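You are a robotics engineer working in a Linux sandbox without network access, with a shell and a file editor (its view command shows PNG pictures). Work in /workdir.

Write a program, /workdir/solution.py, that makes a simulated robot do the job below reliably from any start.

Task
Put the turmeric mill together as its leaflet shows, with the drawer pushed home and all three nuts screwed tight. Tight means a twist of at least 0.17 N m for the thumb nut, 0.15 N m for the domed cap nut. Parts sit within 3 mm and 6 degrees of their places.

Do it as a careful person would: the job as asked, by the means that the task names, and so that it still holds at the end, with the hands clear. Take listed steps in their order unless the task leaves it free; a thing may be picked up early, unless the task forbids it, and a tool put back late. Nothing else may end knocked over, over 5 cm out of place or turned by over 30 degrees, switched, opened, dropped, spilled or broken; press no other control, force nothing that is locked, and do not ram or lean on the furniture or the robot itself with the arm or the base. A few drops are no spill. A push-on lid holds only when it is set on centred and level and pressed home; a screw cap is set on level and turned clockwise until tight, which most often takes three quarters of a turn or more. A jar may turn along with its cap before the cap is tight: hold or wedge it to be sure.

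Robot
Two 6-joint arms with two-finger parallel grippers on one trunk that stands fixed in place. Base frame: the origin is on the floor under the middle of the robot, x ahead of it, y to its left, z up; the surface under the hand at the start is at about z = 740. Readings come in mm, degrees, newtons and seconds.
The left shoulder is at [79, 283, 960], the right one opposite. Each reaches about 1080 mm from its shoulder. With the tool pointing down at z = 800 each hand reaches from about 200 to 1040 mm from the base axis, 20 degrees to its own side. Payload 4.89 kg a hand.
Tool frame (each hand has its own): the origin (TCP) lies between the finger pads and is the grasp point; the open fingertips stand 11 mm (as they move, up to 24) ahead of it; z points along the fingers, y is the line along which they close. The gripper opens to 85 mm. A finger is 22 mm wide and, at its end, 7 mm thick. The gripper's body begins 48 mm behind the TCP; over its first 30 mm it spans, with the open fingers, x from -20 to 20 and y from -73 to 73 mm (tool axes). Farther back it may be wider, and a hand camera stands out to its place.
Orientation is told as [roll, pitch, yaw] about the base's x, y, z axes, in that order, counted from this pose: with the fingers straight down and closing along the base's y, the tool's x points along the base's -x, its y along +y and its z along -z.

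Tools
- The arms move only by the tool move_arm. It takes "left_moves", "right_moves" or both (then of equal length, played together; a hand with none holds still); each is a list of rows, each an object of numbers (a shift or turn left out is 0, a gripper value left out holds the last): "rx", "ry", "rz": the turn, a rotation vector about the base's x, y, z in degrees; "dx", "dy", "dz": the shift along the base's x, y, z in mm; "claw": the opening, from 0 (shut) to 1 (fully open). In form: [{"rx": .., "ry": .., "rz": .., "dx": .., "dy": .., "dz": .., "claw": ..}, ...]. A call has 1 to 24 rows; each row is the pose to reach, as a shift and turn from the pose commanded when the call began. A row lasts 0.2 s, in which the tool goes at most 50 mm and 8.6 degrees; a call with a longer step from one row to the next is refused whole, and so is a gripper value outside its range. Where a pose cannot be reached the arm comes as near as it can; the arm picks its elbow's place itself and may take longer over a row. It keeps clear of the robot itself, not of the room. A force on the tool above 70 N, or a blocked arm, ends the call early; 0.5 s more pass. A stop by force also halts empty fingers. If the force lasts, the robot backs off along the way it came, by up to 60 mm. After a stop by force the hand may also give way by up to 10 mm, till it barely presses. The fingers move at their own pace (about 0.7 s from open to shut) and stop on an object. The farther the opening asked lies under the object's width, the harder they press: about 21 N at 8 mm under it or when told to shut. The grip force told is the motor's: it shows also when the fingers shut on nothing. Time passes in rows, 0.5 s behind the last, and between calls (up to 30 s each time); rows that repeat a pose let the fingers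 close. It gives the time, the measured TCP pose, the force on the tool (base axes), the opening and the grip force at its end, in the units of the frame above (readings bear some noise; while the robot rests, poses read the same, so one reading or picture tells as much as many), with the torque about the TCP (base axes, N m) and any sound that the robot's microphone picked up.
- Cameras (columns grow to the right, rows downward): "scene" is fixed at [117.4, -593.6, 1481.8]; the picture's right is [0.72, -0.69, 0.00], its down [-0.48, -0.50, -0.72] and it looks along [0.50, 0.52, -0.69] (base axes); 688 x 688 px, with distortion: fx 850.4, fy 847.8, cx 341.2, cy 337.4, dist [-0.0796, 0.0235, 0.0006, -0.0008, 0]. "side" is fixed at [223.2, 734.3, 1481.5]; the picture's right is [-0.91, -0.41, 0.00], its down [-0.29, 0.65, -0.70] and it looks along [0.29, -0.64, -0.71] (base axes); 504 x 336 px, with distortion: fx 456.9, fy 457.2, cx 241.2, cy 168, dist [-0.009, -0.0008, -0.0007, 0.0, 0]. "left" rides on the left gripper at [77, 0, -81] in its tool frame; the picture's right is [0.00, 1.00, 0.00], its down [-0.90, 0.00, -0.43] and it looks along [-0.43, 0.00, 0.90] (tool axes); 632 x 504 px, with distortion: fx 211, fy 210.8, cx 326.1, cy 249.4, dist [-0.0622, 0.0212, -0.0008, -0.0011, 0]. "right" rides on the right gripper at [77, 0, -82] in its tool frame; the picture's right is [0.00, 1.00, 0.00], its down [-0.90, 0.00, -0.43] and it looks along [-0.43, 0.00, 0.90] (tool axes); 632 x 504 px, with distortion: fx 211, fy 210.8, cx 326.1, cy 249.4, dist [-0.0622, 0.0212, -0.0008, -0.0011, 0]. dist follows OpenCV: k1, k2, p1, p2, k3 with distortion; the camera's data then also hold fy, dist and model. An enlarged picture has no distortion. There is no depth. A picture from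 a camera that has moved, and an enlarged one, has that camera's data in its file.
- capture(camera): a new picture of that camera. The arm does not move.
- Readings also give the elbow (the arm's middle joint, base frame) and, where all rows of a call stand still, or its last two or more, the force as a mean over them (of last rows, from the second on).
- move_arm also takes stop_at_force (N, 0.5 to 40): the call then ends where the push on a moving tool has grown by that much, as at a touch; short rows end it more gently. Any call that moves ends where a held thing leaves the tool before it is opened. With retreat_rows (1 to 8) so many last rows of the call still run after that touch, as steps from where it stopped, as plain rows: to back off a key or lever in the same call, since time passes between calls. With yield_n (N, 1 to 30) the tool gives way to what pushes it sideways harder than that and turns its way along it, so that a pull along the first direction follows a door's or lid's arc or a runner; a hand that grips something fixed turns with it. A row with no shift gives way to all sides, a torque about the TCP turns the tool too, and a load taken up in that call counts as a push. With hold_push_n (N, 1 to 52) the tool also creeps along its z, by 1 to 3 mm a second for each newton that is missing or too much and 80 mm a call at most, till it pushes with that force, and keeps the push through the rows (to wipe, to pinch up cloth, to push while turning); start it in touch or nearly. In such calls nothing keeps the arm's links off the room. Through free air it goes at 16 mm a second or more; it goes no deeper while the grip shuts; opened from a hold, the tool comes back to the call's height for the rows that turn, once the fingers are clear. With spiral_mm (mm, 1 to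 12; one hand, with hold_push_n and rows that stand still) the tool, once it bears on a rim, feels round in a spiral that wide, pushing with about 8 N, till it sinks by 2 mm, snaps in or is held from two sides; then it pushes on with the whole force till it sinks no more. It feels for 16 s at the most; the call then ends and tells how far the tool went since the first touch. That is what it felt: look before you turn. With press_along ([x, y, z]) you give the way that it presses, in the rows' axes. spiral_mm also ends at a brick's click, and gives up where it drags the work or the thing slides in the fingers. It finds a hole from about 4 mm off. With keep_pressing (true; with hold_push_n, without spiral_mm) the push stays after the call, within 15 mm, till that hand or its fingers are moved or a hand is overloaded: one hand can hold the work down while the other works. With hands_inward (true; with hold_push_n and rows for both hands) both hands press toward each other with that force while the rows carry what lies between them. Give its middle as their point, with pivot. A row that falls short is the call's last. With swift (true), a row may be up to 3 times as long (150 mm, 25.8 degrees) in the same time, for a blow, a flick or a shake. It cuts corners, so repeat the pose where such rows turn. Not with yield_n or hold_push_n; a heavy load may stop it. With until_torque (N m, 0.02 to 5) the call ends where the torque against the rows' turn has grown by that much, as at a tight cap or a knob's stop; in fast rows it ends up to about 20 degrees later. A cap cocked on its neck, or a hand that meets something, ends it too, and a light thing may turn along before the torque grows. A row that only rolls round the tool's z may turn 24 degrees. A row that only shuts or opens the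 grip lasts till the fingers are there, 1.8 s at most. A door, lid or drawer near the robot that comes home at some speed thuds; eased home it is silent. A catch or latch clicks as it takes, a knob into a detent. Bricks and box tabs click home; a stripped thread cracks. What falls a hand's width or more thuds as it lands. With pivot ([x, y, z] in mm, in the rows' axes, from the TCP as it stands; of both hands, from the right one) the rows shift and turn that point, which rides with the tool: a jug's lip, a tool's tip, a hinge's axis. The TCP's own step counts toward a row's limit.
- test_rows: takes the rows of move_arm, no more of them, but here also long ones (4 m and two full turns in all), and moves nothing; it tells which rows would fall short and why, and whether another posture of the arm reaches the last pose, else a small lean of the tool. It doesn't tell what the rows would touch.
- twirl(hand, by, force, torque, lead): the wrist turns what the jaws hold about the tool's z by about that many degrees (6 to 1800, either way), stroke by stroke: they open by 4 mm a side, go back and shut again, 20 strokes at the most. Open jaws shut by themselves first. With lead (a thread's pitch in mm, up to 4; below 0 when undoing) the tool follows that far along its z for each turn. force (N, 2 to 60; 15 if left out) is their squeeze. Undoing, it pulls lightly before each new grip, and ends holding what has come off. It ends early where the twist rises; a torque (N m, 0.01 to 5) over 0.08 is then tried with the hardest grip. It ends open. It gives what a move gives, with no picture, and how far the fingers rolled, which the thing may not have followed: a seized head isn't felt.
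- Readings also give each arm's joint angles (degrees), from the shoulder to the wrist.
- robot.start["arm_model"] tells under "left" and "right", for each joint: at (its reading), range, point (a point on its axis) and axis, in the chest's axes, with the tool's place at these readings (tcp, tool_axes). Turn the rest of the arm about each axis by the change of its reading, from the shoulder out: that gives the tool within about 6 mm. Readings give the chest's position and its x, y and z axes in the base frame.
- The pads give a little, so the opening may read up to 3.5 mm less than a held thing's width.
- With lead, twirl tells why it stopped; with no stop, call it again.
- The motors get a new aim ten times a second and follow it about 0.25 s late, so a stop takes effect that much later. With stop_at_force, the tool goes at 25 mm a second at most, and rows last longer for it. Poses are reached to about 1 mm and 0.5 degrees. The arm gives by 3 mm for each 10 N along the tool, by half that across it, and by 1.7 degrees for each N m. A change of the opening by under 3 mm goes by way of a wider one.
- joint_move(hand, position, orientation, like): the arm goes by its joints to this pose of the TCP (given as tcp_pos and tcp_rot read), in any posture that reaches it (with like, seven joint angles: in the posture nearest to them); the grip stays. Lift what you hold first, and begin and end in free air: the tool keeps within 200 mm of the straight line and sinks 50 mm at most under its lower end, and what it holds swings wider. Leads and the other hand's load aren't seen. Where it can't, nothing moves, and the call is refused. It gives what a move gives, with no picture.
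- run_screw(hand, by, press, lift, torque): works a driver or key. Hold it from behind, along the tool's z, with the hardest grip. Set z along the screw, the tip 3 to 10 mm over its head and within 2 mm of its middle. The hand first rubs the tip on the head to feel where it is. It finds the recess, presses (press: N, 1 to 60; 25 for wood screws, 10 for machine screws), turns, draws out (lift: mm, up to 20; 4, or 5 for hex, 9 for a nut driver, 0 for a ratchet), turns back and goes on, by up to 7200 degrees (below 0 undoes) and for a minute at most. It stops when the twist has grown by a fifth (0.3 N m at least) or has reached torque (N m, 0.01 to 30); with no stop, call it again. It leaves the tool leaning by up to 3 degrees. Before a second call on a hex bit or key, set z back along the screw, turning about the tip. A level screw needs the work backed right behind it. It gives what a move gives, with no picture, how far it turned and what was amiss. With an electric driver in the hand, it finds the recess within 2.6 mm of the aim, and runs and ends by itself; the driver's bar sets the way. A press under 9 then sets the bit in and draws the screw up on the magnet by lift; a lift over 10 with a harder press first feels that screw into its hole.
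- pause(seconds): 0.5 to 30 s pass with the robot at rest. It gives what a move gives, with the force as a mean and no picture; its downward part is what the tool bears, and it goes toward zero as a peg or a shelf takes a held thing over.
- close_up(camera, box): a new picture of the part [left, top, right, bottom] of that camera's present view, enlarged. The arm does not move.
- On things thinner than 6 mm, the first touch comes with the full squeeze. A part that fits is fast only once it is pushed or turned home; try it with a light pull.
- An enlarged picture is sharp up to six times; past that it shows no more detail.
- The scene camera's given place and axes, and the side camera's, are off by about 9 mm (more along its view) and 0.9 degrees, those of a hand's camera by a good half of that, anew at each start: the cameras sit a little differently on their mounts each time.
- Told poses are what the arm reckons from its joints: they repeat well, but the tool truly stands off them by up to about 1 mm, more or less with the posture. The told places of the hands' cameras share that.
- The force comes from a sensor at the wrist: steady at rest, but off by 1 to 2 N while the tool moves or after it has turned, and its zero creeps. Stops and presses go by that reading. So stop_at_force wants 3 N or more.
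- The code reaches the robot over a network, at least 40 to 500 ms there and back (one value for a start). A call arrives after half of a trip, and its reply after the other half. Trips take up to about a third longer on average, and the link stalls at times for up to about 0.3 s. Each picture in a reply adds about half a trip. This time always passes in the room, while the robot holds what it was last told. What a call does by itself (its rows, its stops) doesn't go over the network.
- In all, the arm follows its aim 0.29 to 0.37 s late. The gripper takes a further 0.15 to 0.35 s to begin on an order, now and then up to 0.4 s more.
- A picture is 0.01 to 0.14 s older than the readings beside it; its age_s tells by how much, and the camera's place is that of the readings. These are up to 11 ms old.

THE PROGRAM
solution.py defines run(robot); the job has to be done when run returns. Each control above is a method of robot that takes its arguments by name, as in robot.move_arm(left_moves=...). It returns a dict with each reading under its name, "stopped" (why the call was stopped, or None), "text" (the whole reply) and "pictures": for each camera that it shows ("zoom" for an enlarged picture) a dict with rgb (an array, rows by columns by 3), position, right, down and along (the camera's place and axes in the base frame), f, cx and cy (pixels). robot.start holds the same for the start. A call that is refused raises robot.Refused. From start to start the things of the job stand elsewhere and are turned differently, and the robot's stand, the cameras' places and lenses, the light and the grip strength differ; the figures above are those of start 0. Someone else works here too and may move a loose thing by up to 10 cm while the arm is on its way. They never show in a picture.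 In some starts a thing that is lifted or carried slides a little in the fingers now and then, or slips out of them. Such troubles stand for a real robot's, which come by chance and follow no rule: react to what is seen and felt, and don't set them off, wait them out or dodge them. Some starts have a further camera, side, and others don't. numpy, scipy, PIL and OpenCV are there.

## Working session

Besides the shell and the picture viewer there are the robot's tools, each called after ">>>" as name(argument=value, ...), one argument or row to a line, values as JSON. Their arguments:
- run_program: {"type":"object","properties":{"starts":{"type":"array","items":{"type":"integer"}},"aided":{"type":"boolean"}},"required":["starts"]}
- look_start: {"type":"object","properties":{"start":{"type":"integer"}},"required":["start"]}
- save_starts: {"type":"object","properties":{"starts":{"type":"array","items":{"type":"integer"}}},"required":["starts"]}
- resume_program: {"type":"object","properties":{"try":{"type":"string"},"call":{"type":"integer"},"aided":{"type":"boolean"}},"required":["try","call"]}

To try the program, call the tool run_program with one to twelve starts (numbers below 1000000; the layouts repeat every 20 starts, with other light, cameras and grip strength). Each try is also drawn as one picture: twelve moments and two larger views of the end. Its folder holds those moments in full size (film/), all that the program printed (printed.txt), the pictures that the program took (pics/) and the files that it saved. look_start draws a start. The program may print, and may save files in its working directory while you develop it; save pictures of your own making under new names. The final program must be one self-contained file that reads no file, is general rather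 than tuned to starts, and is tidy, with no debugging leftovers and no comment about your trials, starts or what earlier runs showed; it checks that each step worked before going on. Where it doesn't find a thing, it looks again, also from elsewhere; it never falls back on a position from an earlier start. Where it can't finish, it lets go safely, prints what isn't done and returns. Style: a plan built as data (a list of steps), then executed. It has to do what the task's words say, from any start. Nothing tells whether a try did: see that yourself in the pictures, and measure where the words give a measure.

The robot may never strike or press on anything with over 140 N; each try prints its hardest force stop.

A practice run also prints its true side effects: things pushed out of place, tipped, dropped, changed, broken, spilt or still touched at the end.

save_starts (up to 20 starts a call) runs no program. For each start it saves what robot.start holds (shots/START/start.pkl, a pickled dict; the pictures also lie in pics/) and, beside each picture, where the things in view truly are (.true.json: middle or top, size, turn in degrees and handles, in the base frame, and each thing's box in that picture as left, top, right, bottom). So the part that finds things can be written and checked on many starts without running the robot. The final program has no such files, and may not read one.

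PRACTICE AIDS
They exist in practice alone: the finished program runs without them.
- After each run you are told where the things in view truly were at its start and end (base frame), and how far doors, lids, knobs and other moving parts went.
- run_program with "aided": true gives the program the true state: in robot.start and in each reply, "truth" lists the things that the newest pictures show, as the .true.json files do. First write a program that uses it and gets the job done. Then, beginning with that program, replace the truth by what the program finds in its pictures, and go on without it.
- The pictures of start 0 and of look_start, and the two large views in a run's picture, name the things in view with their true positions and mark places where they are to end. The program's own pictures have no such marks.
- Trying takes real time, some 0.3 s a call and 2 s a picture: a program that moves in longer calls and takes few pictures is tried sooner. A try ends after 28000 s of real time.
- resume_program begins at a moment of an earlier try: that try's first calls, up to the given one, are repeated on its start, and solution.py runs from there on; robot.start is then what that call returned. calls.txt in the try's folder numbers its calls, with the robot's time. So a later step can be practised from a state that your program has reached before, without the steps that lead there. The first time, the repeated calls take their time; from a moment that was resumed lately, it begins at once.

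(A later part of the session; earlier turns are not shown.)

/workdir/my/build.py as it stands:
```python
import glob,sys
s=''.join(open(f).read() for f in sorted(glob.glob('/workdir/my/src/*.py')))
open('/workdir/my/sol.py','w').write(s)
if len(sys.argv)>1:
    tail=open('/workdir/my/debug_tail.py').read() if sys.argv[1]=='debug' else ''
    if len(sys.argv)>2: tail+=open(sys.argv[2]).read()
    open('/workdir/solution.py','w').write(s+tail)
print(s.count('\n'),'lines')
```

```bash
cd /workdir/my; cat src/10_head.py src/50_bench.py
```

```text
"""Puts the turmeric mill together with two arms, guided by the hands' cameras and wrist sensors.

Lengths are in mm, angles in degrees, and heights are counted from the table top.
"""
from dataclasses import dataclass, replace
from functools import cache, cached_property
from itertools import chain, islice, pairwise

import cv2
import numpy as np
from scipy.optimize import least_squares
from scipy.spatial import cKDTree
from scipy.spatial.transform import Rotation

TABLE = 740.0
UP = np.array([0.0, 0.0, 1.0])


class Trouble(Exception):
    """A step did not work, and may be tried again."""


class Missing(Trouble):
    """A part cannot be found, or cannot be taken where it lies."""


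# ---------------------------------------------------------------- geometry

def heading(angle):
    return np.array([np.cos(np.radians(angle)), np.sin(np.radians(angle)), 0.0])


def bearing(vector):
    return float(np.degrees(np.arctan2(vector[1], vector[0])))


def wrap(angle, period=360.0):
    return (angle + period / 2) % period - period / 2


def spin(angle):
    return np.column_stack([heading(angle), heading(angle + 90), UP])


def gap(a, b):
    """Distance as seen from above."""
    return float(np.hypot(a[0] - b[0], a[1] - b[1]))


def at_height(point, z):
    return np.array([point[0], point[1], z], float)


def line(a, b, step=3.0):
    """Samples of a straight edge, each a point and a direction."""
    a, b = np.array(a, float), np.array(b, float)
    length = np.linalg.norm(b - a)
    count = max(2, round(length / step))
    share = (np.arange(count) + 0.5) / count
    return np.hstack([a + np.outer(share, b - a), np.tile((b - a) / length, (count, 1))])


def arc(radius, z, x=0.0, y=0.0, start=0.0, end=360.0, step=3.0):
    """Samples of a level round edge, each a point and a direction."""
    count = max(round((end - start) / 22.5), round(radius * np.radians(end - start) / step))
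    angles = start + (end - start) * (np.arange(count) + 0.5) / count
    return np.array([[*(heading(a) * radius + [x, y, z]), *heading(a + 90)] for a in angles])


def frame(x0, x1, y0, y1, z, step=3.0):
    corners = [(x0, y0, z), (x1, y0, z), (x1, y1, z), (x0, y1, z)]
    return np.vstack([line(corners[i - 1], corners[i], step) for i in range(4)])


def slab(x0, x1, y0, y1, z, step=5.0):
    """Points that cover a level rectangle."""
    xs, ys = (np.linspace(a, b, int(np.ceil((b - a) / step)) + 1) for a, b in ((x0, x1), (y0, y1)))
    return np.array([(x, y, z) for x in xs for y in ys], float)


def disc(radius, z, x=0.0, y=0.0, inner=0.0, step=5.0):
    """Points that cover a level disc or ring."""
    radii = np.linspace(inner, radius, int(np.ceil((radius - inner) / step)) + 1)
    return np.vstack([arc(r, z, x, y, step=step)[:, :3] for r in radii])


def moved(samples, turn, shift):
    """Points, or edge samples, taken into another frame."""
    parts = [samples[:, :3] @ turn.T + shift]
    return np.hstack(parts + [samples[:, 3:] @ turn.T] if samples.shape[1] > 3 else parts)


# ---------------------------------------------------------------- finding, fetching and setting down

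HIGH = TABLE + 300
SURVEY_WINDOW = (168, 30, 484, 282)
FINGER_WINDOW = (186, 230, 466, 454)
SURVEY_STOPS = (477, 637, 797)
LOOK_HEIGHT = 75.0
LEAST_ROOM, GOOD_ROOM = 4.5, 13.0
IMPOSSIBLE = -np.inf


def clearance(points, obstacles):
    """The least distance, up to 30, from the points to the columns under the obstacle points."""
    near = ((obstacles[:, :2] > points[:, :2].min(0) - 30) & (obstacles[:, :2] < points[:, :2].max(0) + 30)).all(1)
    obstacles = obstacles[near & (obstacles[:, 2] > points[:, 2].min() - 30)].astype(np.float32)
    if not len(obstacles):
        return 30.0
    points = points[points[:, 2] < obstacles[:, 2].max() + 30].astype(np.float32)
    x, y, z = (points[:, i, None] - obstacles[:, i] for i in range(3))
    return float(np.sqrt(min((x * x + y * y + np.maximum(z, 0) ** 2).min(), 900.0)))


def any_use(arm, hold):
    return 0.0


def can_tip(arm, hold):
    return 0.0 if hold.pitch > 0 else IMPOSSIBLE


@dataclass
class Grasp:
    merit: float
    room: float
    arm: Arm
    part: Part
    grip: Grip
    turn: float

    def pose(self):
        yaw = self.part.yaw + self.turn
        return self.arm.unwound(Pose(self.part.point(*self.grip.spot) + self.grip.ahead * heading(yaw), yaw, self.grip.pitch))


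class Bench:
    """What is known of the table and the parts on it, and the ways to move among them.

    A `use` is a function that tells how well an arm, with a given hold on a part, could do what comes next.
    """

    def __init__(self, robot):
        readings = dict(robot.start)
        self.arms = [Arm(robot, name, readings) for name in ('left', 'right')]
        self.box, self.parts = None, [Part(shape) for shape in LOOSE_PARTS]
        self.views, self.clutter, self.keep_free = [], np.zeros((0, 3)), np.zeros((0, 3))
        self.misses = []       # the poses in which a hand has failed to take a part

    def other(self, arm):
        return next(other for other in self.arms if other is not arm)

    def loose(self, shape=None):
        return [part for part in self.parts if not part.fitted and shape in (None, part.shape.rests[0])]

    def standing(self, *skip):
        """The box and the parts whose places are known, but for these and any in a hand."""
        skip += tuple(arm.hold.part for arm in self.arms if arm.hold)
        return [part for part in [self.box] + self.parts if part and part.place is not None and part not in skip]

    def obstacles(self, arm, *skip):
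        other = self.other(arm)
        points = [self.clutter] + [part.world(part.shape.solid) for part in self.standing(*skip)]
        return np.vstack(points + [other.body(other.aim)] * other.busy)

    # Moving about

    def safe_height(self, arm, poses, opening):
        """The lowest height of the TCP at which the hand and its load pass over everything in these poses."""
        def cells(points):
            return tuple(np.clip(np.round((points[:, :2] + [0, 1000]) / 5).astype(int), 0, 399).T)

        tops, obstacles = np.full((400, 400), TABLE, np.float32), self.obstacles(arm)
        np.maximum.at(tops, cells(obstacles), obstacles[:, 2])
        tops = cv2.dilate(tops, cv2.getStructuringElement(cv2.MORPH_ELLIPSE, (9, 9)))
        bodies = [(pose, arm.body(pose, width)) for pose in poses for width in {arm.opening, opening}]
        return max(pose.place[2] + (tops[cells(body)] - body[:, 2]).max() + 16 for pose, body in bodies)

    def travel(self, arm, goal, opening=None, alone=True):
        """Takes the hand up, across and down to a pose in free air."""
        other = self.other(arm)
        if alone and not (other.parked or other.busy):
            self.park(other)
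        goal = arm.unwound(goal)
        z = self.safe_height(arm, [arm.aim] + arm.aim.steps_to(goal, 20), opening)
        if gap(arm.aim.place, goal.place) < 5 and arm.aim.angle_to(goal) < 3 and opening in (None, arm.opening):
            z = TABLE
        corners = [arm.aim.at(z)] * bool(z > arm.aim.place[2]) + [goal.at(z)] * bool(z > goal.place[2])
        if opening is not None and z > arm.aim.place[2]:
            arm.move(corners.pop(0))
        arm.move(*corners, goal, opening=opening)

    def park(self, arm):
        self.travel(arm, Pose(np.array([450, 470 * arm.side, HIGH]), 0), alone=False)
        arm.parked = True

    # Looking

    def survey(self):
        """Pictures of the whole table, taken by both hands from high up."""
        self.views = []
        for x in SURVEY_STOPS:
            move_both({arm: Pose(np.array([x, 210 * arm.side, HIGH]), 0) for arm in self.arms}, FULL_OPEN)
            self.views += [arm.view(SURVEY_WINDOW) for arm in self.arms]
        move_both({arm: Pose(np.array([450, 470 * arm.side, HIGH]), 0) for arm in self.arms})
        for arm in self.arms:
            arm.parked = True

    def more_views(self, near=None):
        """New pictures from high up, one at a time, beginning over the given point."""
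        spots = [(x, y) for y in (0, -210, 210, -420, 420) for x in (400, 560, 720)]
        if near is not None:
            spots = [near[:2] - [20, 0]] + sorted(spots, key=lambda spot: gap(spot, near))
        for yaw in (0, 90):
            for spot in spots:
                poses = {arm: Pose(at_height(np.array(spot) + 77 * heading(yaw * arm.side)[:2], HIGH), yaw * arm.side)
                         for arm in self.arms if not arm.busy}
                poses = {arm: arm.within_reach(pose) for arm, pose in poses.items() if arm.side * spot[1] > -220}
                if poses:
                    arm = max(poses, key=lambda arm: arm.side * spot[1] + 150 * (not arm.parked))
                    self.travel(arm, poses[arm], FULL_OPEN)
                    yield arm, arm.view(SURVEY_WINDOW)

    def inspect(self, part, spot):
        """Looks straight down on a spot, and tells whether the part lies there."""
        options = [(arm, Pose(at_height(spot, TABLE + 120) + 77 * heading(yaw), yaw))
                   for arm in self.arms for yaw in range(-135, 136, 45) if not arm.busy]
        options = [(arm, pose.at(max(pose.place[2], self.safe_height(arm, [pose], FULL_OPEN)))) for arm, pose in options]
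        options = [(arm, pose) for arm, pose in options if arm.reaches(pose)]
        if not options:
            return False
        arm, pose = min(options, key=lambda option: option[1].place[2] + 40 * option[0].parked
                        + abs(option[1].yaw - option[0].aim.yaw) / 5)
        self.travel(arm, pose, FULL_OPEN)
        reach = 2 * max(rest.radius for rest in part.shape.rests) + 10
        view = arm.look_at(spot + disc(reach, 0, step=reach))
        found = find_resting(view, part.shape, at_height(spot, arm.table), self.standing())
        if found:
            part.shape, part.place, part.yaw = found.shape, found.place, found.yaw
        return found is not None

    def search(self, part):
        """Looks about till the part is found, standing or fallen over, beginning where it was last."""
        tried = []
        for arm, view in islice(self.more_views(part.last), 5 if any(arm.busy for arm in self.arms) else None):
            found = find_part([view], part.shape.rests[0], self.standing(), arm.table)
            strays = (spot for spot in find_strays(view, part.shape, self.standing(), arm.table)
                      if clearance(spot[None], self.clutter) > 8)
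            spots = chain([found.place] if found else [], strays)
            for spot in islice((spot for spot in spots if all(gap(spot, old) > 15 for old in tried)), 3):
                tried.append(spot)
                if self.inspect(part, spot):
                    return
        raise Missing(f'the {part.shape.name} is nowhere to be seen')

    def find_lost(self):
        for part in self.loose():
            if part.place is None:
                self.search(part)

    def find_box(self):
        self.survey()
        boxes = [box for box in map(find_box, self.views) if box]
        extra = (find_box(view) for _, view in self.more_views())
        self.box = max(boxes, key=lambda box: box.score) if boxes else next(filter(None, extra), None)
        if self.box is None:
            raise Trouble('the box is nowhere to be seen')
        self.box.place[2] = TABLE

    def calibrate_cameras(self):
        """Finds how each camera really sits on its hand, and the table's height as that arm reckons it."""
        for arm in self.arms:
            views, boxes = [], []
            for yaw in (40, -60):
                self.travel(arm, Pose(self.box.place + 190 * UP, yaw * arm.side), FULL_OPEN)
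                views.append(arm.view((166, 72, 486, 327)))
                boxes.append(find_box(views[-1], self.box.place, 130))
                if boxes[-1] is None:
                    self.find_box()
                    raise Trouble('the box was not where it had been')
                self.box.place[:2] = boxes[-1].place[:2]
            self.park(arm)
            fingers = arm.view(FINGER_WINDOW)
            arm.mount[:], box = calibrate(views, boxes, fingers)
            if min(support(view, box.world(BOX.edges), view.unhidden())[0] for view in views) < 0.75:
                arm.mount[:] = 0
                raise Trouble(f'the pictures of the {arm.name} camera do not agree')
            self.box, arm.table = box, box.place[2]
            self.views += views

    def find_front(self):
        """Looks at the box's faces till it finds the one with the drawer's opening."""
        faces = [Part(BOX, self.box.place, self.box.yaw + turn) for turn in (0, 90, 180, 270)]
        for face in sorted(faces, key=lambda face: -abs(heading(face.yaw)[1] - 0.1)):
            eye = face.point(0, -190, 250)
            poses = [(arm, arm.unwound(Pose(eye + 77 * heading(face.yaw + turn), face.yaw + turn)))
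                     for arm in self.arms for turn in (0, 45, 90, 135, 180)]
            arm, pose = min(((arm, pose) for arm, pose in poses if arm.reaches(pose)),
                            key=lambda option: abs(option[1].yaw) - option[0].side * eye[1])
            self.travel(arm, pose, FULL_OPEN)
            view = arm.look_at(face.world(slab(-80, 80, -80, 0, BOX_TOP, 40)))
            self.views.append(view)
            if opening_contrast(view, face) > 0.08:
                self.box.yaw = wrap(face.yaw)
                return
        raise Trouble('no face of the box shows an opening')

    def find_parts(self):
        for part in self.loose():
            found = find_part(self.views, part.shape, self.standing(part), self.box.place[2])
            if found:
                part.place, part.yaw = found.place, found.yaw
        self.clutter = map_clutter(self.views, self.standing())
        for part in self.loose():
            if part.place is None:
                self.search(part)
                self.clutter = self.clutter[np.hypot(*(self.clutter - part.place).T[:2]) > part.shape.radius + 40]

    def track_box(self, arm, view, hiding=()):
        """Measures the box anew, and with it what is fitted. Tells whether it was still about where it had been."""
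        fitted = [part for part in self.parts if part.fitted]
        guess = Part(BOX, at_height(self.box.place, arm.table), self.box.yaw)
        box = measure(view, guess, view.unhidden([part for part in fitted if part.shape is not DRAWER] + list(hiding)), 4.0)
        stayed = box.score > 0.3
        if not stayed:
            box = find_box(view, guess.place, 130)
            if box is None:
                return False
            box.place[2], box.yaw = arm.table, guess.yaw + wrap(box.yaw - guess.yaw, 90)
        for part in fitted:
            part.place, part.yaw = box.world(self.box.local(part.place))[0], part.yaw + box.yaw - self.box.yaw
        self.box = box
        return stayed

    def look_at_box(self, arm, yaw):
        for height in (215, 300, 300):
            pose = arm.unwound(Pose(self.box.place + height * UP, yaw))
            self.travel(arm, arm.within_reach(pose.at(max(pose.place[2], self.safe_height(arm, [pose], None)))))
            hiding = [arm.hold.part_at(arm.aim)] if arm.hold else []
            if self.track_box(arm, arm.look_at(self.box.world(disc(0.5 * height, BOX_TOP, step=50))), hiding):
                return
        raise Trouble('the box is not where it had been')

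    # Fetching

    def best_grasp(self, part, use, rough=False):
        """The arm and the turn of the hand that suit the part, its neighbours and its use best, or None."""
        options, grips = [], part.shape.grips + (part.shape.rough_grips if rough else ())
        for arm in [arm for arm in self.arms if not arm.busy]:
            obstacles = self.obstacles(arm, part)
            for grasp in (Grasp(0.0, 0.0, arm, part, grip, turn) for grip in grips for turn in grip.turns):
                pose = grasp.pose()
                above = pose.shifted(LOOK_HEIGHT * UP)
                grasp.merit = use(arm, Hold.of(part, pose)) if arm.reaches(pose) and arm.reaches(above) else IMPOSSIBLE
                if grasp.merit > IMPOSSIBLE:
                    grasp.room = min(clearance(arm.hull(pose, grasp.grip.opening), obstacles), GOOD_ROOM)
                    grasp.room -= 5 * sum(pose.resembles(miss) for miss in self.misses)
                    grasp.merit += (grasp.room - (grasp.room < LEAST_ROOM) * (65 - 10 * grasp.room)
                                    + min(arm.posture(above)[0], 100) / 40 + min(arm.side * part.place[1], 0) / 100
                                    - abs(pose.yaw - arm.aim.yaw) / 120 - 0.5 * arm.parked - 6 * grasp.grip.rough)
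                    options.append(grasp)
        return max(options, key=lambda grasp: grasp.merit, default=None)

    def handy(self, part, use):
        grasp = self.best_grasp(part, use)
        return grasp is not None and grasp.room >= LEAST_ROOM

    def pick(self, grasp):
        """Looks at the part from close by and takes it. Tells whether it is in the hand."""
        arm, part, grip = grasp.arm, grasp.part, grasp.grip
        part.place[2] = arm.table
        self.travel(arm, grasp.pose().shifted(LOOK_HEIGHT * UP), grip.opening)
        view = arm.look_at(part.world(np.vstack([part.shape.solid, part.shape.surround])))
        seen = measure(view, part, view.unhidden(), 8.0)
        if seen.score < part.shape.match:
            part.lose(part.place)
            return False
        stayed = gap(seen.place, part.place) < 6
        part.place, part.yaw = seen.place, seen.yaw
        if not stayed:
            return False
        pose = grasp.pose()
        above = pose.at(arm.aim.place[2])
        arm.move(above)
        if not arm.move(pose, step=GENTLE, feel=5):
            pose = replace(pose, place=arm.read('tcp_pos'))
            if abs(arm.shut() - grip.width) < 2.5 or grip.rough and arm.opening > 6:
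                arm.hold = replace(Hold.of(part, pose), rough=grip.rough)
                arm.hold.offset[1] = -(spin(arm.hold.turn) @ grip.spot)[1]
                return True
            arm.open(grip.opening)
        self.misses.append(pose)
        arm.move(above)
        return False

    def fetch(self, parts, use):
        """Takes one of these parts so that it can be used, first standing it up or making room if need be."""
        for _ in range(14):
            self.find_lost()
            lying = [part for part in parts if part.shape.tilt][:1]
            wanted, need = (lying, can_tip) if lying else (parts, use)
            grasps = [grasp for grasp in (self.best_grasp(part, need) for part in wanted) if grasp]
            grasp = max(grasps, key=lambda grasp: grasp.merit, default=None)
            if grasp is None or grasp.room < LEAST_ROOM:
                if self.make_room(grasp.part if grasp else wanted[0], need):
                    continue
            if grasp is None:
                raise Missing(f'the {parts[0].shape.name} is out of reach')
            if self.pick(grasp):
                if not lying:
                    return grasp.arm
                self.tip_over(grasp.arm, use)
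        raise Missing(f'the {parts[0].shape.name} could not be taken')

    def tip_over(self, arm, use):
        """Sets a fallen part down again with the hand leaning the other way, which turns it toward upright."""
        part, hold = arm.hold.part, arm.hold.tipped()
        part.shape, arm.hold = hold.part.shape, replace(hold, part=part)
        self.set_down(arm, can_tip if part.shape.tilt else use)
        if not part.shape.tilt:
            part.lose(part.place)
            self.inspect(part, part.last)

    def make_room(self, part, use):
        """Moves the part, or else a neighbour that hems it in, to a free spot. Tells whether anything was moved."""
        solid = part.world(part.shape.solid * [1, 1, 0])
        neighbours = [other for other in self.standing(part, self.box) if not other.fitted
                      and gap(other.place, part.place) < other.shape.radius + part.shape.radius + 50]
        neighbours.sort(key=lambda other: clearance(solid, other.world(other.shape.solid)))
        grasps = [grasp for grasp in (self.best_grasp(other, any_use, rough=True) for other in [part] + neighbours) if grasp]
        grasp = max(grasps, key=lambda grasp: min(grasp.room, LEAST_ROOM), default=None)
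        if grasp is None or grasp.room < 1:
            return False
        if self.pick(grasp):
            self.set_down(grasp.arm, *((use,) if grasp.part is part else (any_use, part)))
        return True

    def free_pose(self, arm, use, away_from):
        """The nearest pose in which the held part stands free on the table and can be taken again for its use."""
        hold, shape = arm.hold, arm.hold.part.shape
        obstacles, here = self.obstacles(arm), hold.part_at(arm.aim)
        taken = cKDTree(np.vstack([obstacles, self.keep_free])[:, :2])
        spots = [np.array([x, self.box.place[1] + y, arm.table]) for x in range(330, 800, 20) for y in range(-340, 341, 20)]
        if away_from:
            spots = [spot for spot in spots if gap(spot, away_from.place) > shape.radius + away_from.shape.radius + 60]
        for margin in (35, 18):
            for spot in sorted(spots, key=lambda spot: gap(spot, here.place) + 0.3 * gap(spot, self.box.place)):
                for turn in (0, 45, -45, 90, -90, 135, -135, 180) if taken.query(spot[:2])[0] > margin else ():
                    part, pose = Part(shape, spot, here.yaw + turn), arm.unwound(hold.pose_for(spot, here.yaw + turn))
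                    if (taken.query(part.world(shape.solid)[:, :2])[0].min() > margin
                            and arm.reaches(pose) and arm.reaches(pose.shifted(LOOK_HEIGHT * UP))
                            and clearance(arm.hull(pose, shape.grip.opening), obstacles) > 10):
                        grasp = self.best_grasp(part, use)
                        if grasp and grasp.room > 10:
                            return pose
                        if not shape.period:
                            break
        raise Missing(f'there is no free spot for the {shape.name}')

    def set_down(self, arm, use=any_use, away_from=None):
        pose, rough = self.free_pose(arm, use, away_from), arm.hold.rough
        self.travel(arm, pose.shifted(25 * UP))
        arm.move(pose.shifted(-3 * UP), step=CAREFUL, feel=4)
        part = self.let_go(arm)
        part.place[2] = arm.table
        if rough:
            part.lose(part.place)
        arm.move(arm.aim.shifted(LOOK_HEIGHT * UP))

    @staticmethod
    def let_go(arm):
        part, now = arm.hold.part, arm.hold.part_at(replace(arm.aim, place=arm.read('tcp_pos')))
        part.place, part.yaw = now.place, now.yaw
        arm.open(part.shape.grip.opening)
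        return part
```

```bash
cd /workdir/my; cat src/60_job.py src/70_plan.py
```

```text
# ---------------------------------------------------------------- putting the mill together

@dataclass(frozen=True)
class Seat:
    """Where a part goes, in the box's frame."""
    shape: Shape
    height: float          # of its foot, when it has gone in
    entry: float           # the height that its foot has to clear on the way there
    force: float = 4.0
    spot: tuple = (0.0, 0.0)
    yaws: tuple = tuple(range(0, 360, 15))
    twists: tuple = (0.0,)    # small turns to try if it doesn't go in
    blind: bool = False    # whether the part, in the hand, hides the box from the camera


@dataclass(frozen=True)
class Thread:
    """How a nut is run down."""
    seat: Seat
    height: float          # of its foot, when it is tight
    torque: float          # the least that counts as tight, N m
    stroke: float          # the turn that there is room for
    step: float            # the turn that adds a little to the twist, once the nut is down
    press: float = 0.0     # how far the hand bears down in a stroke, which keeps a loose shaft from turning along


DRAWER_FLOOR, DRAWER_LIFT = 12.0, 17.0
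DRAWER_START, DRAWER_IN, DRAWER_HOME = -136.0, -62.0, -31.0
KNOB_REACH = 56.0 + 11.0      # from the drawer's middle to the TCP of shut fingers on its knob
COLLAR_FOOT = 149.0
NUT_OPENING = 33.0
SEATED_TORQUE, GOAL_TORQUE, TORQUE_NOISE = 0.09, 0.25, 0.02
MOST_TURNS = 20
HEX_CREEP = 4.0               # how far the shaft turns in the crank's play while the nut is run down
SEARCH_OFFSETS = [np.zeros(3)] + [radius * heading(angle) for radius, count in ((1.1, 6), (2.2, 8))
                                  for angle in np.arange(count) * 360 / count]


class Job(Bench):
    """The steps of the leaflet."""

    def __init__(self, robot):
        super().__init__(robot)
        self.seated = {}

    def sight(self, arm, blind=False):
        """Measures the held part and the box from over the box."""
        pose = replace(arm.aim, place=arm.read('tcp_pos'))
        part, held = arm.hold.part, arm.hold.part_at(pose)
        view = arm.look_at(np.vstack([self.box.world(BOX.edges)[:, :3], held.world(held.shape.solid)]))
        seen = measure(view, held, view.unhidden(), 2.4, pose.yaw)
        if seen.clarity < 0.35 or gap(seen.place, held.place) > min(1.6 + 0.5 * part.slides, 2.6):
            part.slides += 1
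            raise Trouble(f'the {part.shape.name} has slid in the fingers')
        arm.hold = replace(Hold.of(seen, pose), part=part, pitch=arm.hold.pitch)
        if not (blind or self.track_box(arm, view, [held])):
            self.look_at_box(arm, arm.aim.yaw)

    def seat_pose(self, arm, hold, seat):
        """The hand's pose, nearest to its present yaw, with the part in its seat; None if there is none in reach."""
        place = self.box.point(*seat.spot, seat.height)
        poses = [arm.unwound(hold.pose_for(place, self.box.yaw + yaw)) for yaw in seat.yaws]
        poses = [pose for pose in poses
                 if arm.reaches(pose) and arm.reaches(pose.shifted((seat.entry + 10 - seat.height) * UP))]
        return min(poses, key=lambda pose: abs(pose.yaw - arm.aim.yaw), default=None)

    def can_seat(self, seat):
        def use(arm, hold):
            pose = self.seat_pose(arm, hold, seat)
            return IMPOSSIBLE if pose is None else min(arm.posture(pose)[0], 120) / 40
        return use

    def insert(self, arm, seat, yaw):
        """Lowers the held part into its seat, with the hand at about this yaw, and feels round if it lands high."""
        turn = yaw + arm.hold.turn - self.box.yaw

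        def pose(height, offset=np.zeros(3), twist=0.0):
            return arm.unwound(arm.hold.pose_for(self.box.point(*seat.spot, height) + offset, self.box.yaw + turn + twist))

        self.travel(arm, pose(seat.entry + 10))
        self.sight(arm, seat.blind)
        self.travel(arm, pose(seat.entry + 10))
        if seat.entry > seat.height + 50:
            arm.move(pose(seat.entry - 10), step=CAREFUL, feel=seat.force) or arm.move(
                pose(seat.height + 20), step=GENTLE, feel=seat.force)
        tries = [(SEARCH_OFFSETS[0], twist) for twist in seat.twists]
        tries += [(offset, seat.twists[k % len(seat.twists)]) for k, offset in enumerate(SEARCH_OFFSETS[1:])]
        for number, (offset, twist) in enumerate(tries):
            if number:
                arm.move(arm.aim.shifted(3 * UP), pose(foot + 3, offset, twist), step=GENTLE)
            arm.move(pose(seat.height - 2.5, offset, twist), step=CAREFUL / (2 if number else 1), feel=seat.force)
            foot = arm.hold.part_at(arm.measured()).place[2] - arm.table
            if foot < seat.height + 2.5:
                arm.hold.part.fitted, self.seated[seat] = True, arm.hold.part
                return
        raise Trouble(f'the {seat.shape.name} did not go in')

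    def sits(self, arm, part, height):
        """Lifts the hand off a fitted part, and tells whether the part is seen where it should be."""
        part.place[2] = arm.table + height
        for lift in (55, 30):
            arm.move(arm.aim.shifted(lift * UP))
            view = arm.look_at(part.world(np.vstack([part.shape.solid, part.shape.surround])))
            seen = measure(view, part, view.unhidden(), 2.4)
            if seen.clarity > 0.4 and gap(seen.place, part.place) < 2.5:
                part.place = seen.place
                return True
        return False

    def unfit(self, part):
        part.fitted = False
        self.seated = {seat: other for seat, other in self.seated.items() if other is not part}

    def leave(self, arm, height):
        """Lets go of a part in its seat. If it then doesn't sit right, the hand takes it again."""
        pose, hold = arm.aim, arm.hold
        if self.sits(arm, self.let_go(arm), height):
            return
        self.unfit(hold.part)
        arm.move(pose, step=GENTLE, feel=4)
        if abs(arm.shut() - hold.part.shape.grip.width) < 4:
            arm.hold = hold
        else:
            hold.part.lose(pose.place)
        raise Trouble(f'the {hold.part.shape.name} does not sit right')

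    def fit(self, seat):
        parts, use = self.loose(seat.shape), self.can_seat(seat)
        if seat.blind:
            self.find_lost()
            grasp = self.best_grasp(parts[0], use)
            self.look_at_box(grasp.arm if grasp else self.arms[0], 0)
        arm = self.fetch(parts, use)
        self.insert(arm, seat, self.seat_pose(arm, arm.hold, seat).yaw)
        self.leave(arm, seat.height)

    # The drawer

    def drawer_path(self, turn):
        """Points that the drawer and the hand pass on their way in, with the hand turned so from the drawer."""
        points = []
        for y in np.linspace(DRAWER_START, DRAWER_IN, 8):
            drawer = Part(DRAWER, self.box.point(0, y, DRAWER_LIFT), self.box.yaw)
            pose = Pose(drawer.point(*DRAWER.grip.spot), drawer.yaw + turn)
            points += [moved(hand_points(FULL_OPEN), pose.tool, pose.place),
                       drawer.world(DRAWER.solid * [1, 1, 0] - DRAWER_LIFT * UP)]
        return np.vstack(points)

    def clear_way(self):
        """Moves aside what lies before the drawer's opening."""
        path = np.vstack([self.drawer_path(turn) for turn in DRAWER.grip.turns])
        self.keep_free = path[path[:, 2] < TABLE + 60]
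        self.find_lost()
        for part in self.loose():
            if part.shape is not DRAWER and clearance(path, part.world(part.shape.solid)) < 8:
                self.set_down(self.fetch([part], any_use))

    def insert_drawer(self):
        def pose(hold, y, z):
            return hold.pose_for(self.box.point(0, y, z), self.box.yaw)

        def use(arm, hold):
            if all(arm.reaches(pose(hold, y, z)) for y, z in ((0, 120), (DRAWER_START, 120), (DRAWER_START, 0))):
                return min(rooms[round(-hold.turn) % 360], GOOD_ROOM)
            return IMPOSSIBLE

        self.clear_way()
        rooms = {turn: clearance(self.drawer_path(turn), self.clutter) for turn in DRAWER.grip.turns}
        arm = self.fetch(self.loose(DRAWER), use)
        self.travel(arm, pose(arm.hold, 0, 120))
        self.sight(arm)
        self.travel(arm, pose(arm.hold, DRAWER_START, 70))
        if arm.move(arm.unwound(pose(arm.hold, DRAWER_START, DRAWER_LIFT)), step=GENTLE, feel=5):
            raise Trouble('something lies before the box')
        start = arm.aim
        if arm.move(arm.unwound(pose(arm.hold, DRAWER_IN, DRAWER_LIFT)), step=4, feel=5):
            arm.move(start, step=GENTLE)
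            raise Trouble('the drawer caught on the box')
        arm.move(arm.unwound(pose(arm.hold, DRAWER_IN, DRAWER_FLOOR - 1)), step=1.5, feel=3)
        self.let_go(arm).fitted, self.keep_free = True, np.zeros((0, 3))
        arm.move(arm.aim.shifted(LOOK_HEIGHT * UP))

    def push_drawer(self):
        """Pushes on the knob with shut fingers, and checks by where they stopped that the drawer is home."""
        def pose(y, z, turn):
            return Pose(self.box.point(0, y - KNOB_REACH, z), self.box.yaw + turn)

        drawer = next(part for part in self.parts if part.shape is DRAWER)
        options = [(arm, turn) for arm in self.arms for turn in DRAWER.grip.turns
                   if arm.reaches(pose(DRAWER_IN - 15, 110, turn))]
        arm, turn = min(options, key=lambda option: (option[0].parked, abs(wrap(
            self.box.yaw + option[1] - option[0].aim.yaw))))
        self.travel(arm, pose(DRAWER_IN - 15, 110, turn), 0)
        start = arm.unwound(pose(DRAWER_IN - 15, 48, turn))
        if arm.move(start, step=GENTLE, feel=5):
            raise Trouble('something lies before the drawer')
        arm.move(arm.unwound(pose(DRAWER_HOME + 4, 48, turn)), step=3, feel=6)
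        stop = arm.read('tcp_pos')
        arm.move(start)
        self.look_at_box(arm, arm.aim.yaw)
        depth = self.box.local(stop)[1] + KNOB_REACH
        drawer.place = self.box.point(0, min(depth, DRAWER_HOME), DRAWER_FLOOR)
        if depth < DRAWER_HOME - 2.5:
            raise Trouble(f'the drawer stands {DRAWER_HOME - depth:.0f} mm out')

    # The nuts

    def stroke(self, arm, thread):
        """The hand's pose on a tight nut at the start of a stroke, and how far it can turn from there."""
        place = self.box.point(*thread.seat.spot, thread.height + thread.seat.shape.grip.spot[2] - 1 + thread.press / 2)
        inward = bearing(self.box.place - place) if any(thread.seat.spot) else arm.posture(Pose(place, 0))[1]
        pose = arm.unwound(Pose(place, inward))
        twist = arm.posture(pose)[2]
        before, after = (min(thread.stroke / 2, WRIST_TWIST - 1 - way * twist) for way in (1, -1))
        return replace(pose, yaw=pose.yaw + before), before + after

    def can_screw(self, thread):
        def use(arm, hold):
            pose, stroke = self.stroke(arm, thread)
            return stroke / 10 if stroke > 45 and arm.reaches(pose.shifted(30 * UP)) else IMPOSSIBLE
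        return use

    def reach_nut(self, thread, back=0.0):
        """Sets open fingers round the nut on its thread, this far past the start of a stroke. Gives the arm."""
        use = self.can_screw(thread)
        arm = max((arm for arm in self.arms if not arm.busy), key=lambda arm: use(arm, None) - arm.parked)
        nut = self.seated[thread.seat]
        if arm.parked:
            self.look_at_box(arm, 0)
        pose = self.stroke(arm, thread)[0]
        pose = Pose(at_height(nut.place, pose.place[2]), pose.yaw - back)
        self.travel(arm, pose.shifted(50 * UP), NUT_OPENING)
        if arm.move(pose, step=GENTLE, feel=5):
            raise Trouble(f'the fingers did not get round the {nut.shape.name}')
        return arm

    def tighten(self, thread):
        """Puts a nut on and runs it down stroke by stroke, till the wrist feels the twist that counts as tight."""
        if thread.seat in self.seated:
            arm = self.reach_nut(thread)
        else:
            arm = self.fetch(self.loose(thread.seat.shape), self.can_screw(thread))
            self.insert(arm, thread.seat, self.stroke(arm, thread)[0].yaw)
            arm.hold.part.place = arm.hold.part_at(arm.aim).place
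        nut, (start, stroke) = self.seated[thread.seat], self.stroke(arm, thread)
        start = replace(start, place=at_height(nut.place, start.place[2]))
        end = Pose(start.place - thread.press * UP, start.yaw - stroke)
        arm.roll(end.at(arm.aim.place[2] - thread.press), 0 if arm.hold else NUT_OPENING)
        arm.open(NUT_OPENING)
        drift = arm.twist(3)    # the sensor's zero drifts as the wrist turns
        arm.roll(start, NUT_OPENING)
        drift -= arm.twist(3)
        for _ in range(int(MOST_TURNS * 360 / stroke)):
            down = arm.roll(end, 0, torque=SEATED_TORQUE + max(drift, 0))
            if abs(arm.opening - nut.shape.grip.width) > 2.5:
                raise Trouble(f'the {nut.shape.name} is not between the fingers')
            arm.roll(start, NUT_OPENING)
            if down:
                if self.wrench(arm, thread, end, drift) > thread.torque + TORQUE_NOISE:
                    break
                arm.roll(start, NUT_OPENING)
        else:
            raise Trouble(f'the {nut.shape.name} did not come tight')
        if not self.sits(arm, nut, thread.height):
            raise Trouble(f'the {nut.shape.name} is not all the way down')

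    @staticmethod
    def wrench(arm, thread, end, drift):
        """Turns a nut on in small steps, till it is well tight or the fingers slip. Gives the greatest twist."""
        start, zero, twists = arm.aim, arm.twist(3), [0.0]
        for turned in np.arange(thread.step, start.yaw - end.yaw, thread.step):
            arm.roll(replace(end, yaw=start.yaw - turned), 0)
            zero += drift * thread.step / (start.yaw - end.yaw)
            twists.append(arm.twist() - zero)
            slipped = max(twists) > max(thread.torque + TORQUE_NOISE, twists[-1] + 0.07)
            if max(twists) > GOAL_TORQUE or slipped or (turned > 45 and max(twists) < 0.05):
                break
        arm.open(NUT_OPENING)
        return float(max(twists - np.linspace(0, arm.twist(3) - zero, len(twists))))

    # The crank

    def knob_pose(self, crank):
        """The pose in which a hand holds the crank's knob from the side."""
        pose = Pose(crank.point(KNOB_X, 0, KNOB.grip.spot[2]), crank.yaw + 180, 60)
        return pose.shifted(-14 * pose.tool[:, 2])

    def turn_shaft(self, arm):
        """Turns the shaft by its top till its hexagon about suits a crank that points to a side. Gives the angle left."""
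        for _ in range(5):
            collar = Part(COLLAR, at_height(self.box.place, arm.table + COLLAR_FOOT))
            pose = arm.unwound(Pose(collar.place + 80 * UP, arm.posture(Pose(collar.place, 0))[1]))
            self.travel(arm, pose, NUT_OPENING)
            hexagon = find_hexagon(arm.look_at(collar.world(COLLAR.solid)), collar)
            if hexagon is None:
                self.look_at_box(arm, pose.yaw)
                continue
            miss = wrap(hexagon.yaw - HEX_CREEP - 90, 60)
            if abs(miss) < 8:
                return miss
            pose = replace(pose, place=hexagon.place + 37 * UP)
            if arm.move(pose, step=GENTLE, feel=5) or not 3 < arm.shut() < 8:
                raise Trouble('the fingers did not get round the top of the shaft')
            arm.roll(replace(pose, yaw=pose.yaw - miss), 0, 8)
            arm.open(NUT_OPENING)
        raise Trouble('the shaft is not turned to suit the crank')

    def fit_crank(self, seat, thread):
        """Sets the crank on the shaft. It would tip by itself, so the other hand holds its knob till the nut is on."""
        def toward_helper(arm, miss=0.0):
            return replace(seat, yaws=(miss - 90 * arm.side - self.box.yaw,))

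        def crank_use(worker):
            knob = self.knob_pose(Part(CRANK, self.box.point(0, 0, seat.height), -90 * worker.side))

            def use(arm, hold):
                if arm is not worker or abs(wrap(hold.turn)) > 90 or not self.other(arm).reaches(knob):
                    return IMPOSSIBLE
                return self.can_seat(toward_helper(arm))(arm, hold) + self.can_screw(thread)(arm, hold)
            return use

        def nut_use(worker):
            def use(arm, hold):
                own_side = arm.side * (hold.part.place[1] - self.box.place[1]) > -30
                return 0.0 if arm is worker and own_side else IMPOSSIBLE
            return use

        def fitness(arm):
            able = crank_use(arm)(arm, Hold(crank, -np.array(CRANK.grip.spot), 0, 0))
            return able + 30 * self.handy(crank, crank_use(arm)) + 20 * self.handy(nut, nut_use(arm))

        self.find_lost()
        (crank,), (nut,) = self.loose(CRANK), self.loose(CAP_NUT)
        if nut.shape.tilt:
            self.set_down(self.fetch([nut], any_use))
        arm = max(self.arms, key=fitness)
        if not self.handy(nut, nut_use(arm)):
            self.set_down(self.fetch([nut], any_use), nut_use(arm))
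        miss = self.turn_shaft(arm)
        self.fetch([crank], crank_use(arm))
        self.insert(arm, seat, self.seat_pose(arm, arm.hold, toward_helper(arm, miss)).yaw)
        self.hand_over(arm)

    def hand_over(self, arm):
        helper, crank, held = self.other(arm), arm.hold.part, arm.hold.part_at(arm.measured())
        pose = helper.unwound(self.knob_pose(held))
        arm.busy = True
        try:
            self.travel(helper, pose.shifted(-120 * pose.tool[:, 2]), KNOB.grip.opening)
        finally:
            arm.busy, helper.busy = False, True
        try:
            helper.move(pose.shifted(-50 * pose.tool[:, 2]))
            if helper.move(pose, step=GENTLE, feel=6) or abs(helper.shut() - KNOB.grip.width) > 3:
                raise Trouble('the other hand did not get hold of the knob')
            self.leave(arm, held.place[2] - arm.table)
        except Trouble:
            self.release_knob()
            raise
        if gap(crank.place, self.box.place) > 2:    # the shaft has been pulled aslant
            shift = at_height(self.box.place - crank.place, 0)
            helper.move(helper.aim.shifted(shift), step=CAREFUL, feel=6)
            crank.place += shift

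    def fasten_crank(self, seat, thread):
        """Screws the cap nut on. If it has got beyond the one free hand, the crank comes off again to free the other."""
        if seat not in self.seated:
            self.fit_crank(seat, thread)
        try:
            self.tighten(thread)
        except Missing:
            self.take_crank_off(self.seated[seat])
            raise

    def take_crank_off(self, crank):
        arm = min(self.arms, key=lambda arm: arm.busy)
        if arm.hold:
            self.set_down(arm)
        pose = arm.unwound(Pose(crank.point(*CRANK.grip.spot), crank.yaw))
        self.travel(arm, pose.shifted(55 * UP), CRANK.grip.opening)
        if arm.move(pose, step=GENTLE, feel=5) or abs(arm.shut() - CRANK.grip.width) > 3:
            raise Trouble('the fingers did not get round the crank')
        self.unfit(crank)
        arm.hold = Hold.of(crank, pose)
        self.release_knob()
        self.set_down(arm)

    def release_knob(self):
        for arm in self.arms:
            if arm.busy:
                arm.open(KNOB.grip.opening)
                arm.move(arm.aim.shifted(-120 * arm.aim.tool[:, 2]))
                arm.busy = False
                self.park(arm)

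    def measure_crank(self, arm, crank):
        """Looks down on the fitted crank and notes which way it points."""
        poses = [arm.unwound(Pose(self.box.point(0, 0, 290), crank.yaw + turn)) for turn in (90, -90, 120, -120, 180, 0)]
        pose = min([pose for pose in poses if arm.reaches(pose)][:2], key=lambda pose: abs(pose.yaw - arm.aim.yaw))
        self.travel(arm, pose, FULL_OPEN)
        view = arm.look_at(crank.world(disc(CRANK.radius, 20, step=30)))
        mask = view.unhidden()
        guess = next(peaks(view, CRANK_ARM, crank.place[:2] - 2, crank.place[:2] + 2, 1.0, mask, crank.place[2], 1), crank)
        seen = measure(view, Part(CRANK_ARM, crank.place, guess.yaw), mask, 1.8)
        if seen.score < 0.3 or gap(seen.place, crank.place) > 4:
            raise Trouble('the crank does not sit right')
        crank.yaw = seen.yaw

    def point_crank(self, seat, thread):
        """Swings the crank, which turns freely with the shaft and the tight nut, to where the leaflet shows it."""
        self.release_knob()
        crank, arm = self.seated[seat], min(self.arms, key=lambda arm: arm.parked)
        for _ in range(6):
            self.measure_crank(arm, crank)
            miss = wrap(crank.yaw - self.box.yaw)
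            if abs(miss) < 1.5:
                return
            stroke = self.stroke(arm, thread)[1]
            swing = float(np.clip(miss, -stroke, stroke))
            arm = self.reach_nut(thread, (stroke - swing) / 2)
            arm.roll(replace(arm.aim, yaw=arm.aim.yaw - swing), 0, max(abs(swing) / 20, 4.0))
            arm.open(NUT_OPENING)
            crank.yaw -= swing
        raise Trouble('the crank does not point the right way')

    # After trouble, and at the end

    def recover(self):
        """Puts down what a hand has in it and lifts the hands off the work, but for one that holds the knob."""
        for arm in self.arms:
            if arm.hold:
                self.unfit(arm.hold.part)
                self.set_down(arm)
            elif not (arm.busy or arm.parked):
                arm.open(min(arm.opening + 10, FULL_OPEN))
                arm.move(arm.aim.at(max(arm.aim.place[2], TABLE + 240)))

    def clear_hands(self):
        self.recover()
        self.release_knob()
        for arm in self.arms:
            if not arm.parked:
                self.park(arm)


# ---------------------------------------------------------------- the plan

NEAR_STUD = Thread(Seat(THUMB_NUT, 88, 94, 4, (-56, -56)), 82, 0.17, 90, 4)
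FAR_STUD = Thread(Seat(THUMB_NUT, 88, 94, 4, (56, 56)), 82, 0.17, 90, 4)
SHAFT_END = Thread(Seat(CAP_NUT, 179, 186, 4), 173, 0.15, 216, 9, press=4)
SHAFT_HEX = Seat(CRANK, 163, 186, 3)

PLAN = [
    ('find the box', Job.find_box),
    ('calibrate the cameras', Job.calibrate_cameras),
    ('find the front of the box', Job.find_front),
    ('find the parts', Job.find_parts),
    ('slide the drawer in', Job.insert_drawer),
    ('push the drawer home', Job.push_drawer),
    ('set the ring burr in', Job.fit, Seat(RING, 60, 78)),
    ('stand the burr shaft in it', Job.fit, Seat(SHAFT, 60, 90)),
    ('set the hopper on its studs', Job.fit, Seat(HOPPER, 78, 186, yaws=(45, 225), twists=(0, 0.8, -0.8), blind=True)),
    ('screw the first thumb nut tight', Job.tighten, NEAR_STUD),
    ('screw the second thumb nut tight', Job.tighten, FAR_STUD),
    ('put the lid on', Job.fit, Seat(LID, 123, 186)),
    ('put the collar on', Job.fit, Seat(COLLAR, COLLAR_FOOT, 186)),
    ('put the crank on', Job.fit_crank, SHAFT_HEX, SHAFT_END),
    ('screw the cap nut tight', Job.fasten_crank, SHAFT_HEX, SHAFT_END),
    ('point the crank as the leaflet shows', Job.point_crank, SHAFT_HEX, SHAFT_END),
]
TRIES, SEARCHES = 14, 3


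def attempt(job, name, action, *arguments):
    """Does one step, backing off and trying again after trouble. Tells whether it is done."""
    troubles = []
    while len(troubles) < TRIES and sum(isinstance(trouble, Missing) for trouble in troubles) < SEARCHES:
        try:
            if troubles:
                job.recover()
            action(job, *arguments)
            return True
        except Exception as trouble:
            print(f'Could not {name}: {trouble}.')
            troubles.append(trouble)
    return False


def run(robot):
    job = Job(robot)
    done = 0
    while done < len(PLAN) and attempt(job, *PLAN[done]):
        done += 1
    attempt(job, 'take the hands clear', Job.clear_hands)
    left = [name for name, *_ in PLAN[done:]]
    print(f'Not done: {"; ".join(left)}.' if left else 'The mill is put together.')
```

```bash
cd /workdir/my; python3 build.py; cat mk.sh; cat debug_tail.py; (time bash mk.sh) 2>&1 | tail -20
```

```text
1993 lines
cd /workdir/my; (python3 mock.py 0 1 2 3 4 5 6 7 8 9 > m1.txt 2>&1 & python3 mock.py 10 11 12 13 14 15 16 17 18 19 > m2.txt 2>&1; wait); cat m1.txt m2.txt | sed 's/np.float64//g' | python3 -c "
import sys,re
out=[]
for l in sys.stdin:
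    l=l.rstrip()
    if l.startswith('=='): n=l.split()[1]; l=l[len(n)+3:].strip(); msgs=[]
    if '{' in l:
        d=eval(l[l.index('{'):]); d={k:v for k,v in d.items() if v[0]<2.5}
        if d or msgs: print(n,[m[:70] for m in msgs[:3]],l[:l.index('{')].strip(),str(d)[:200])
    elif not re.search('slipped out|^ *drop|put together',l) and l not in msgs: msgs.append(l)
" | head -14


# ======================================================================= DEBUG (not in the final file)
import pickle as _pk, sys as _sys, time as _time, io as _io, base64 as _b64, traceback as _tb
_LOG = open('log.txt', 'w'); _D = dict(n=0, truth={}, fresh={}, views=[], stop=None, resume=None, clock=0, inner=0, step='')
_NAMES = {'box': 'mill box', 'drawer': 'mill drawer', 'hopper': 'mill hopper', 'lid': 'hopper lid', 'collar': 'grind collar', 'crank': 'mill crank', 'cap nut': 'domed cap nut'}
def _log(*a):
    print(*a, file=_LOG, flush=True)
def _r(v, k=1):
    return np.round(np.asarray(v, float), k).tolist()
def _where():
    f, out = _sys._getframe(2), []
    while f:
        if f.f_code.co_name not in ('call', 'attempt', '_attempt', 'run', '_run', '<module>', '<genexpr>', 'wrapped') and 'Pose' in f.f_globals:
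            out.append(f.f_code.co_name)
        f = f.f_back
    return '<'.join(out[:4])
class _Proxy:
    def __init__(s, robot):
        s._r, s.start, s.Refused = robot, robot.start, robot.Refused
    def __getattr__(s, name):
        def wrapped(**kw):
            where = _where()
            try:
                r = getattr(s._r, name)(**kw)
            except s.Refused as e:
                _log('REFUSED', name, where, e); raise
            _D['n'] += 1; _D['clock'] = r.get('clock', _D['clock'])
            if 'truth' in r:
                fresh = {}
                for t in r['truth']: fresh.setdefault(t['name'], []).append(t)
                _D['truth'].update(fresh); _D['fresh'] = fresh
            hands = [h for h in ('left', 'right') if h + '_moves' in kw or kw.get('hand') == h] or (['left', 'right'] if name == 'pause' else [])
            if name == 'close_up' or name == 'capture':
                _log(_D['n'], name, kw, where)
            for h in hands:
                rows = kw.get(h + '_moves', [])
                extra = [l[:110] for l in r['text'].split('\n') if not l.startswith(('left_', 'right_', 'clock', 'chest', 'left j', 'right j'))]
                _log(_D['n'], r['clock'], h[0], where, len(rows), {k: v for k, v in kw.items() if not k.endswith('moves')} or '', r[h + '_tcp_pos'], r[h + '_tcp_rot'], 'F', r[h + '_contact_force'], 'T', r[h + '_ft_torque'], 'w', r[h + '_width'], r[h + '_gripper_force'], 'STOP' if r['stopped'] else '', extra or '')
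                arm = _D.get('job') and _D['job'].arms[h == 'right']
                if arm and arm.hold and 'truth' in r:
                    e = _truth(arm.hold.part_at(Pose(np.array(r[h + '_tcp_pos']), r[h + '_tcp_rot'][2])))
                    if e: _log('      held', e)
                if 'truth' in r and _D['step'].startswith(('screw', 'point', 'put the crank')) and 'roll' in where or 'hand_over' in where:
                    names = ['thumb nut'] if 'thumb' in _D['step'] else ['burr shaft', 'mill crank', 'domed cap nut']
                    _log('      T', ' | '.join(f"{t['name'][-5:]} {t['yaw']:.0f} z{t['foot_top_z'][0]:.0f} t{t['tilt']}" for n in names for t in _D['fresh'].get(n, [])))
            return r
        return wrapped
def _truth(part):
    ts = _D.get('fresh', {}).get(_NAMES.get(part.shape.name, part.shape.name))
    if not ts: return ''
    def foot(t):
        p = at_height(t['centre'], t['foot_top_z'][0]) - (38.5 * heading(t['yaw']) if part.shape is CRANK else 0)
        return p, t
    p, t = min(map(foot, ts), key=lambda o: gap(o[0], part.place))
    dy = wrap(part.yaw - t['yaw'] - 45 * (part.shape is HOPPER), part.shape.period) if part.shape.period else 0
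    return f"ERR {_r(part.place - p)} yaw {dy:.1f} tilt {t['tilt']}"
def _wrap(name, show):
    inner = globals()[name]
    def wrapped(*a, **k):
        _D['inner'] += 1
        try: out = inner(*a, **k)
        finally: _D['inner'] -= 1
        if not _D['inner']: _log('   ', name, show(a, out))
        return out
    globals()[name] = wrapped
def _part(p):
    return 'None' if p is None else f'{p.shape.name} {_r(p.place)} yaw {p.yaw:.1f} score {p.score:.2f} {_truth(p)}'
def _keep(view, what):
    _D['views'].append((view.number, {k: v for k, v in vars(view).items() if k in ('focal', 'middle', 'tool', 'tcp', 'opening')}, view.mount.copy(), what))
_wrap('measure', lambda a, o: (_keep(a[0], (a[1].shape.name, a[1].place.copy(), a[1].yaw, _where())), f'{_part(o)} moved {_r(o.place - a[1].place)} {o.yaw - a[1].yaw:.1f}')[1])
_wrap('find_part', lambda a, o: a[1].name + ' -> ' + _part(o))
_wrap('find_resting', lambda a, o: f'view {a[0].number} {a[1].name} -> tilt {o and o.shape.tilt} ' + _part(o))
_wrap('find_hexagon', lambda a, o: f"{o and (_r(o.place), round(o.yaw % 60, 1))} true {_D['truth'].get('burr shaft', [{'yaw': 0}])[0]['yaw'] % 60}")
_wrap('find_box', lambda a, o: _part(o))
_wrap('calibrate', lambda a, o: f'{_r(o[0], 2)} {_part(o[1])}')
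_wrap('opening_contrast', lambda a, o: f'{a[1].yaw:.0f} {o:.2f} {_truth(a[1])}')
_view = Arm.view
def _v(self, window):
    v = _view(self, window); v.number = _D['n']; _keep(v, (self.name, _D.get('fresh'))); return v
Arm.view = _v
def _constants():
    named = {k: v for k, v in globals().items() if isinstance(v, Shape)}
    for i, step in enumerate(PLAN):
        for j, a in enumerate(step[2:]):
            named[f'{step[0]}/{j}'] = a
            if hasattr(a, 'seat'): named[f'{step[0]}/{j}s'] = a.seat
    return named
def _dump(job):
    names = {id(v): k for k, v in _constants().items()}
    class P(_pk.Pickler):
        def persistent_id(s, o):
            if isinstance(o, _Proxy): return 'robot'
            if isinstance(o, View) or (isinstance(o, dict) and ('rgb' in o or 'pictures' in o)): return 'none'
            if isinstance(o, type) and o.__module__ == __name__: return 'class ' + o.__name__
            return names.get(id(o))
    b = _io.BytesIO(); P(b).dump(job); return b.getvalue()
def _load(data, robot):
    named = _constants()
    class U(_pk.Unpickler):
        def persistent_load(s, k):
            return robot if k == 'robot' else None if k == 'none' else globals()[k[6:]] if k.startswith('class ') else named[k]
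    return U(_io.BytesIO(data)).load()
_attempt0 = attempt
class _End(BaseException): pass
def _attempt(job, name, *a):
    _D['job'] = job; _D['step'] = name; action = a[0]
    def traced(*b):
        try: return action(*b)
        except Trouble: raise
        except Exception:
            _log(_tb.format_exc()); raise
    a = (traced,) + a[1:]
    if name == _D['stop']: raise _End()
    _log(f'### {name} @call {_D["n"]} clock {_D["clock"]} cpu {_time.process_time():.0f}')
    try: open(f'state_{_D["n"]}_{name.replace(" ", "_")}.pkl', 'wb').write(_dump(job))
    except Exception as e: _log('no state', repr(e))
    try: return _attempt0(job, name, *a)
    finally: _pk.dump(_D['views'], open('views.pkl', 'wb'))
attempt = _attempt
_print = print
def print(*a, **k):
    if 'file' not in k:
        _print('!!!', _D['n'], *a, file=_LOG, flush=True); a = (_D['n'],) + a
        _print('    ALL', '; '.join(f"{n} {_r(t['centre'][:2], 0)} z{t['foot_top_z']} y{t['yaw']} t{t['tilt']}" for n, ts in _D.get('fresh', {}).items() for t in ts if 'foot_top_z' in t), file=_LOG, flush=True)
    _print(*a, **k)
_run, _Job = run, Job
def run(robot):
    global Job, PLAN
    robot = _Proxy(robot)
    if _D['resume']:
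        _D['n'], name, data, lens = _D['resume']
        job = _load(_b64.b64decode(data), robot)
        readings = dict(robot.start)
        for arm in job.arms:
            arm.readings = {**readings} if arm is job.arms[0] else job.arms[0].readings
            arm.lens = dict(lens[arm.name], rgb=np.zeros((504, 632, 3)))
        job.views = []
        k = [s[0] for s in PLAN].index(name)
        _keepc = _constants(); globals()['_constants'] = lambda: _keepc
        PLAN = PLAN[k:]
        Job = lambda robot: job; Job.clear_hands = _Job.clear_hands
        if 'left_tcp_pos' not in readings: job.arms[0].call('pause', seconds=0.5)
    try: _run(robot)
    except _End: print('ended early')
    except Exception:
        _log(_tb.format_exc()); print(_tb.format_exc()[-500:])
    _log('END clock', _D['clock'], 'cpu', _time.process_time())

real	2m7.010s
user	3m54.076s
sys	0m2.956s
```

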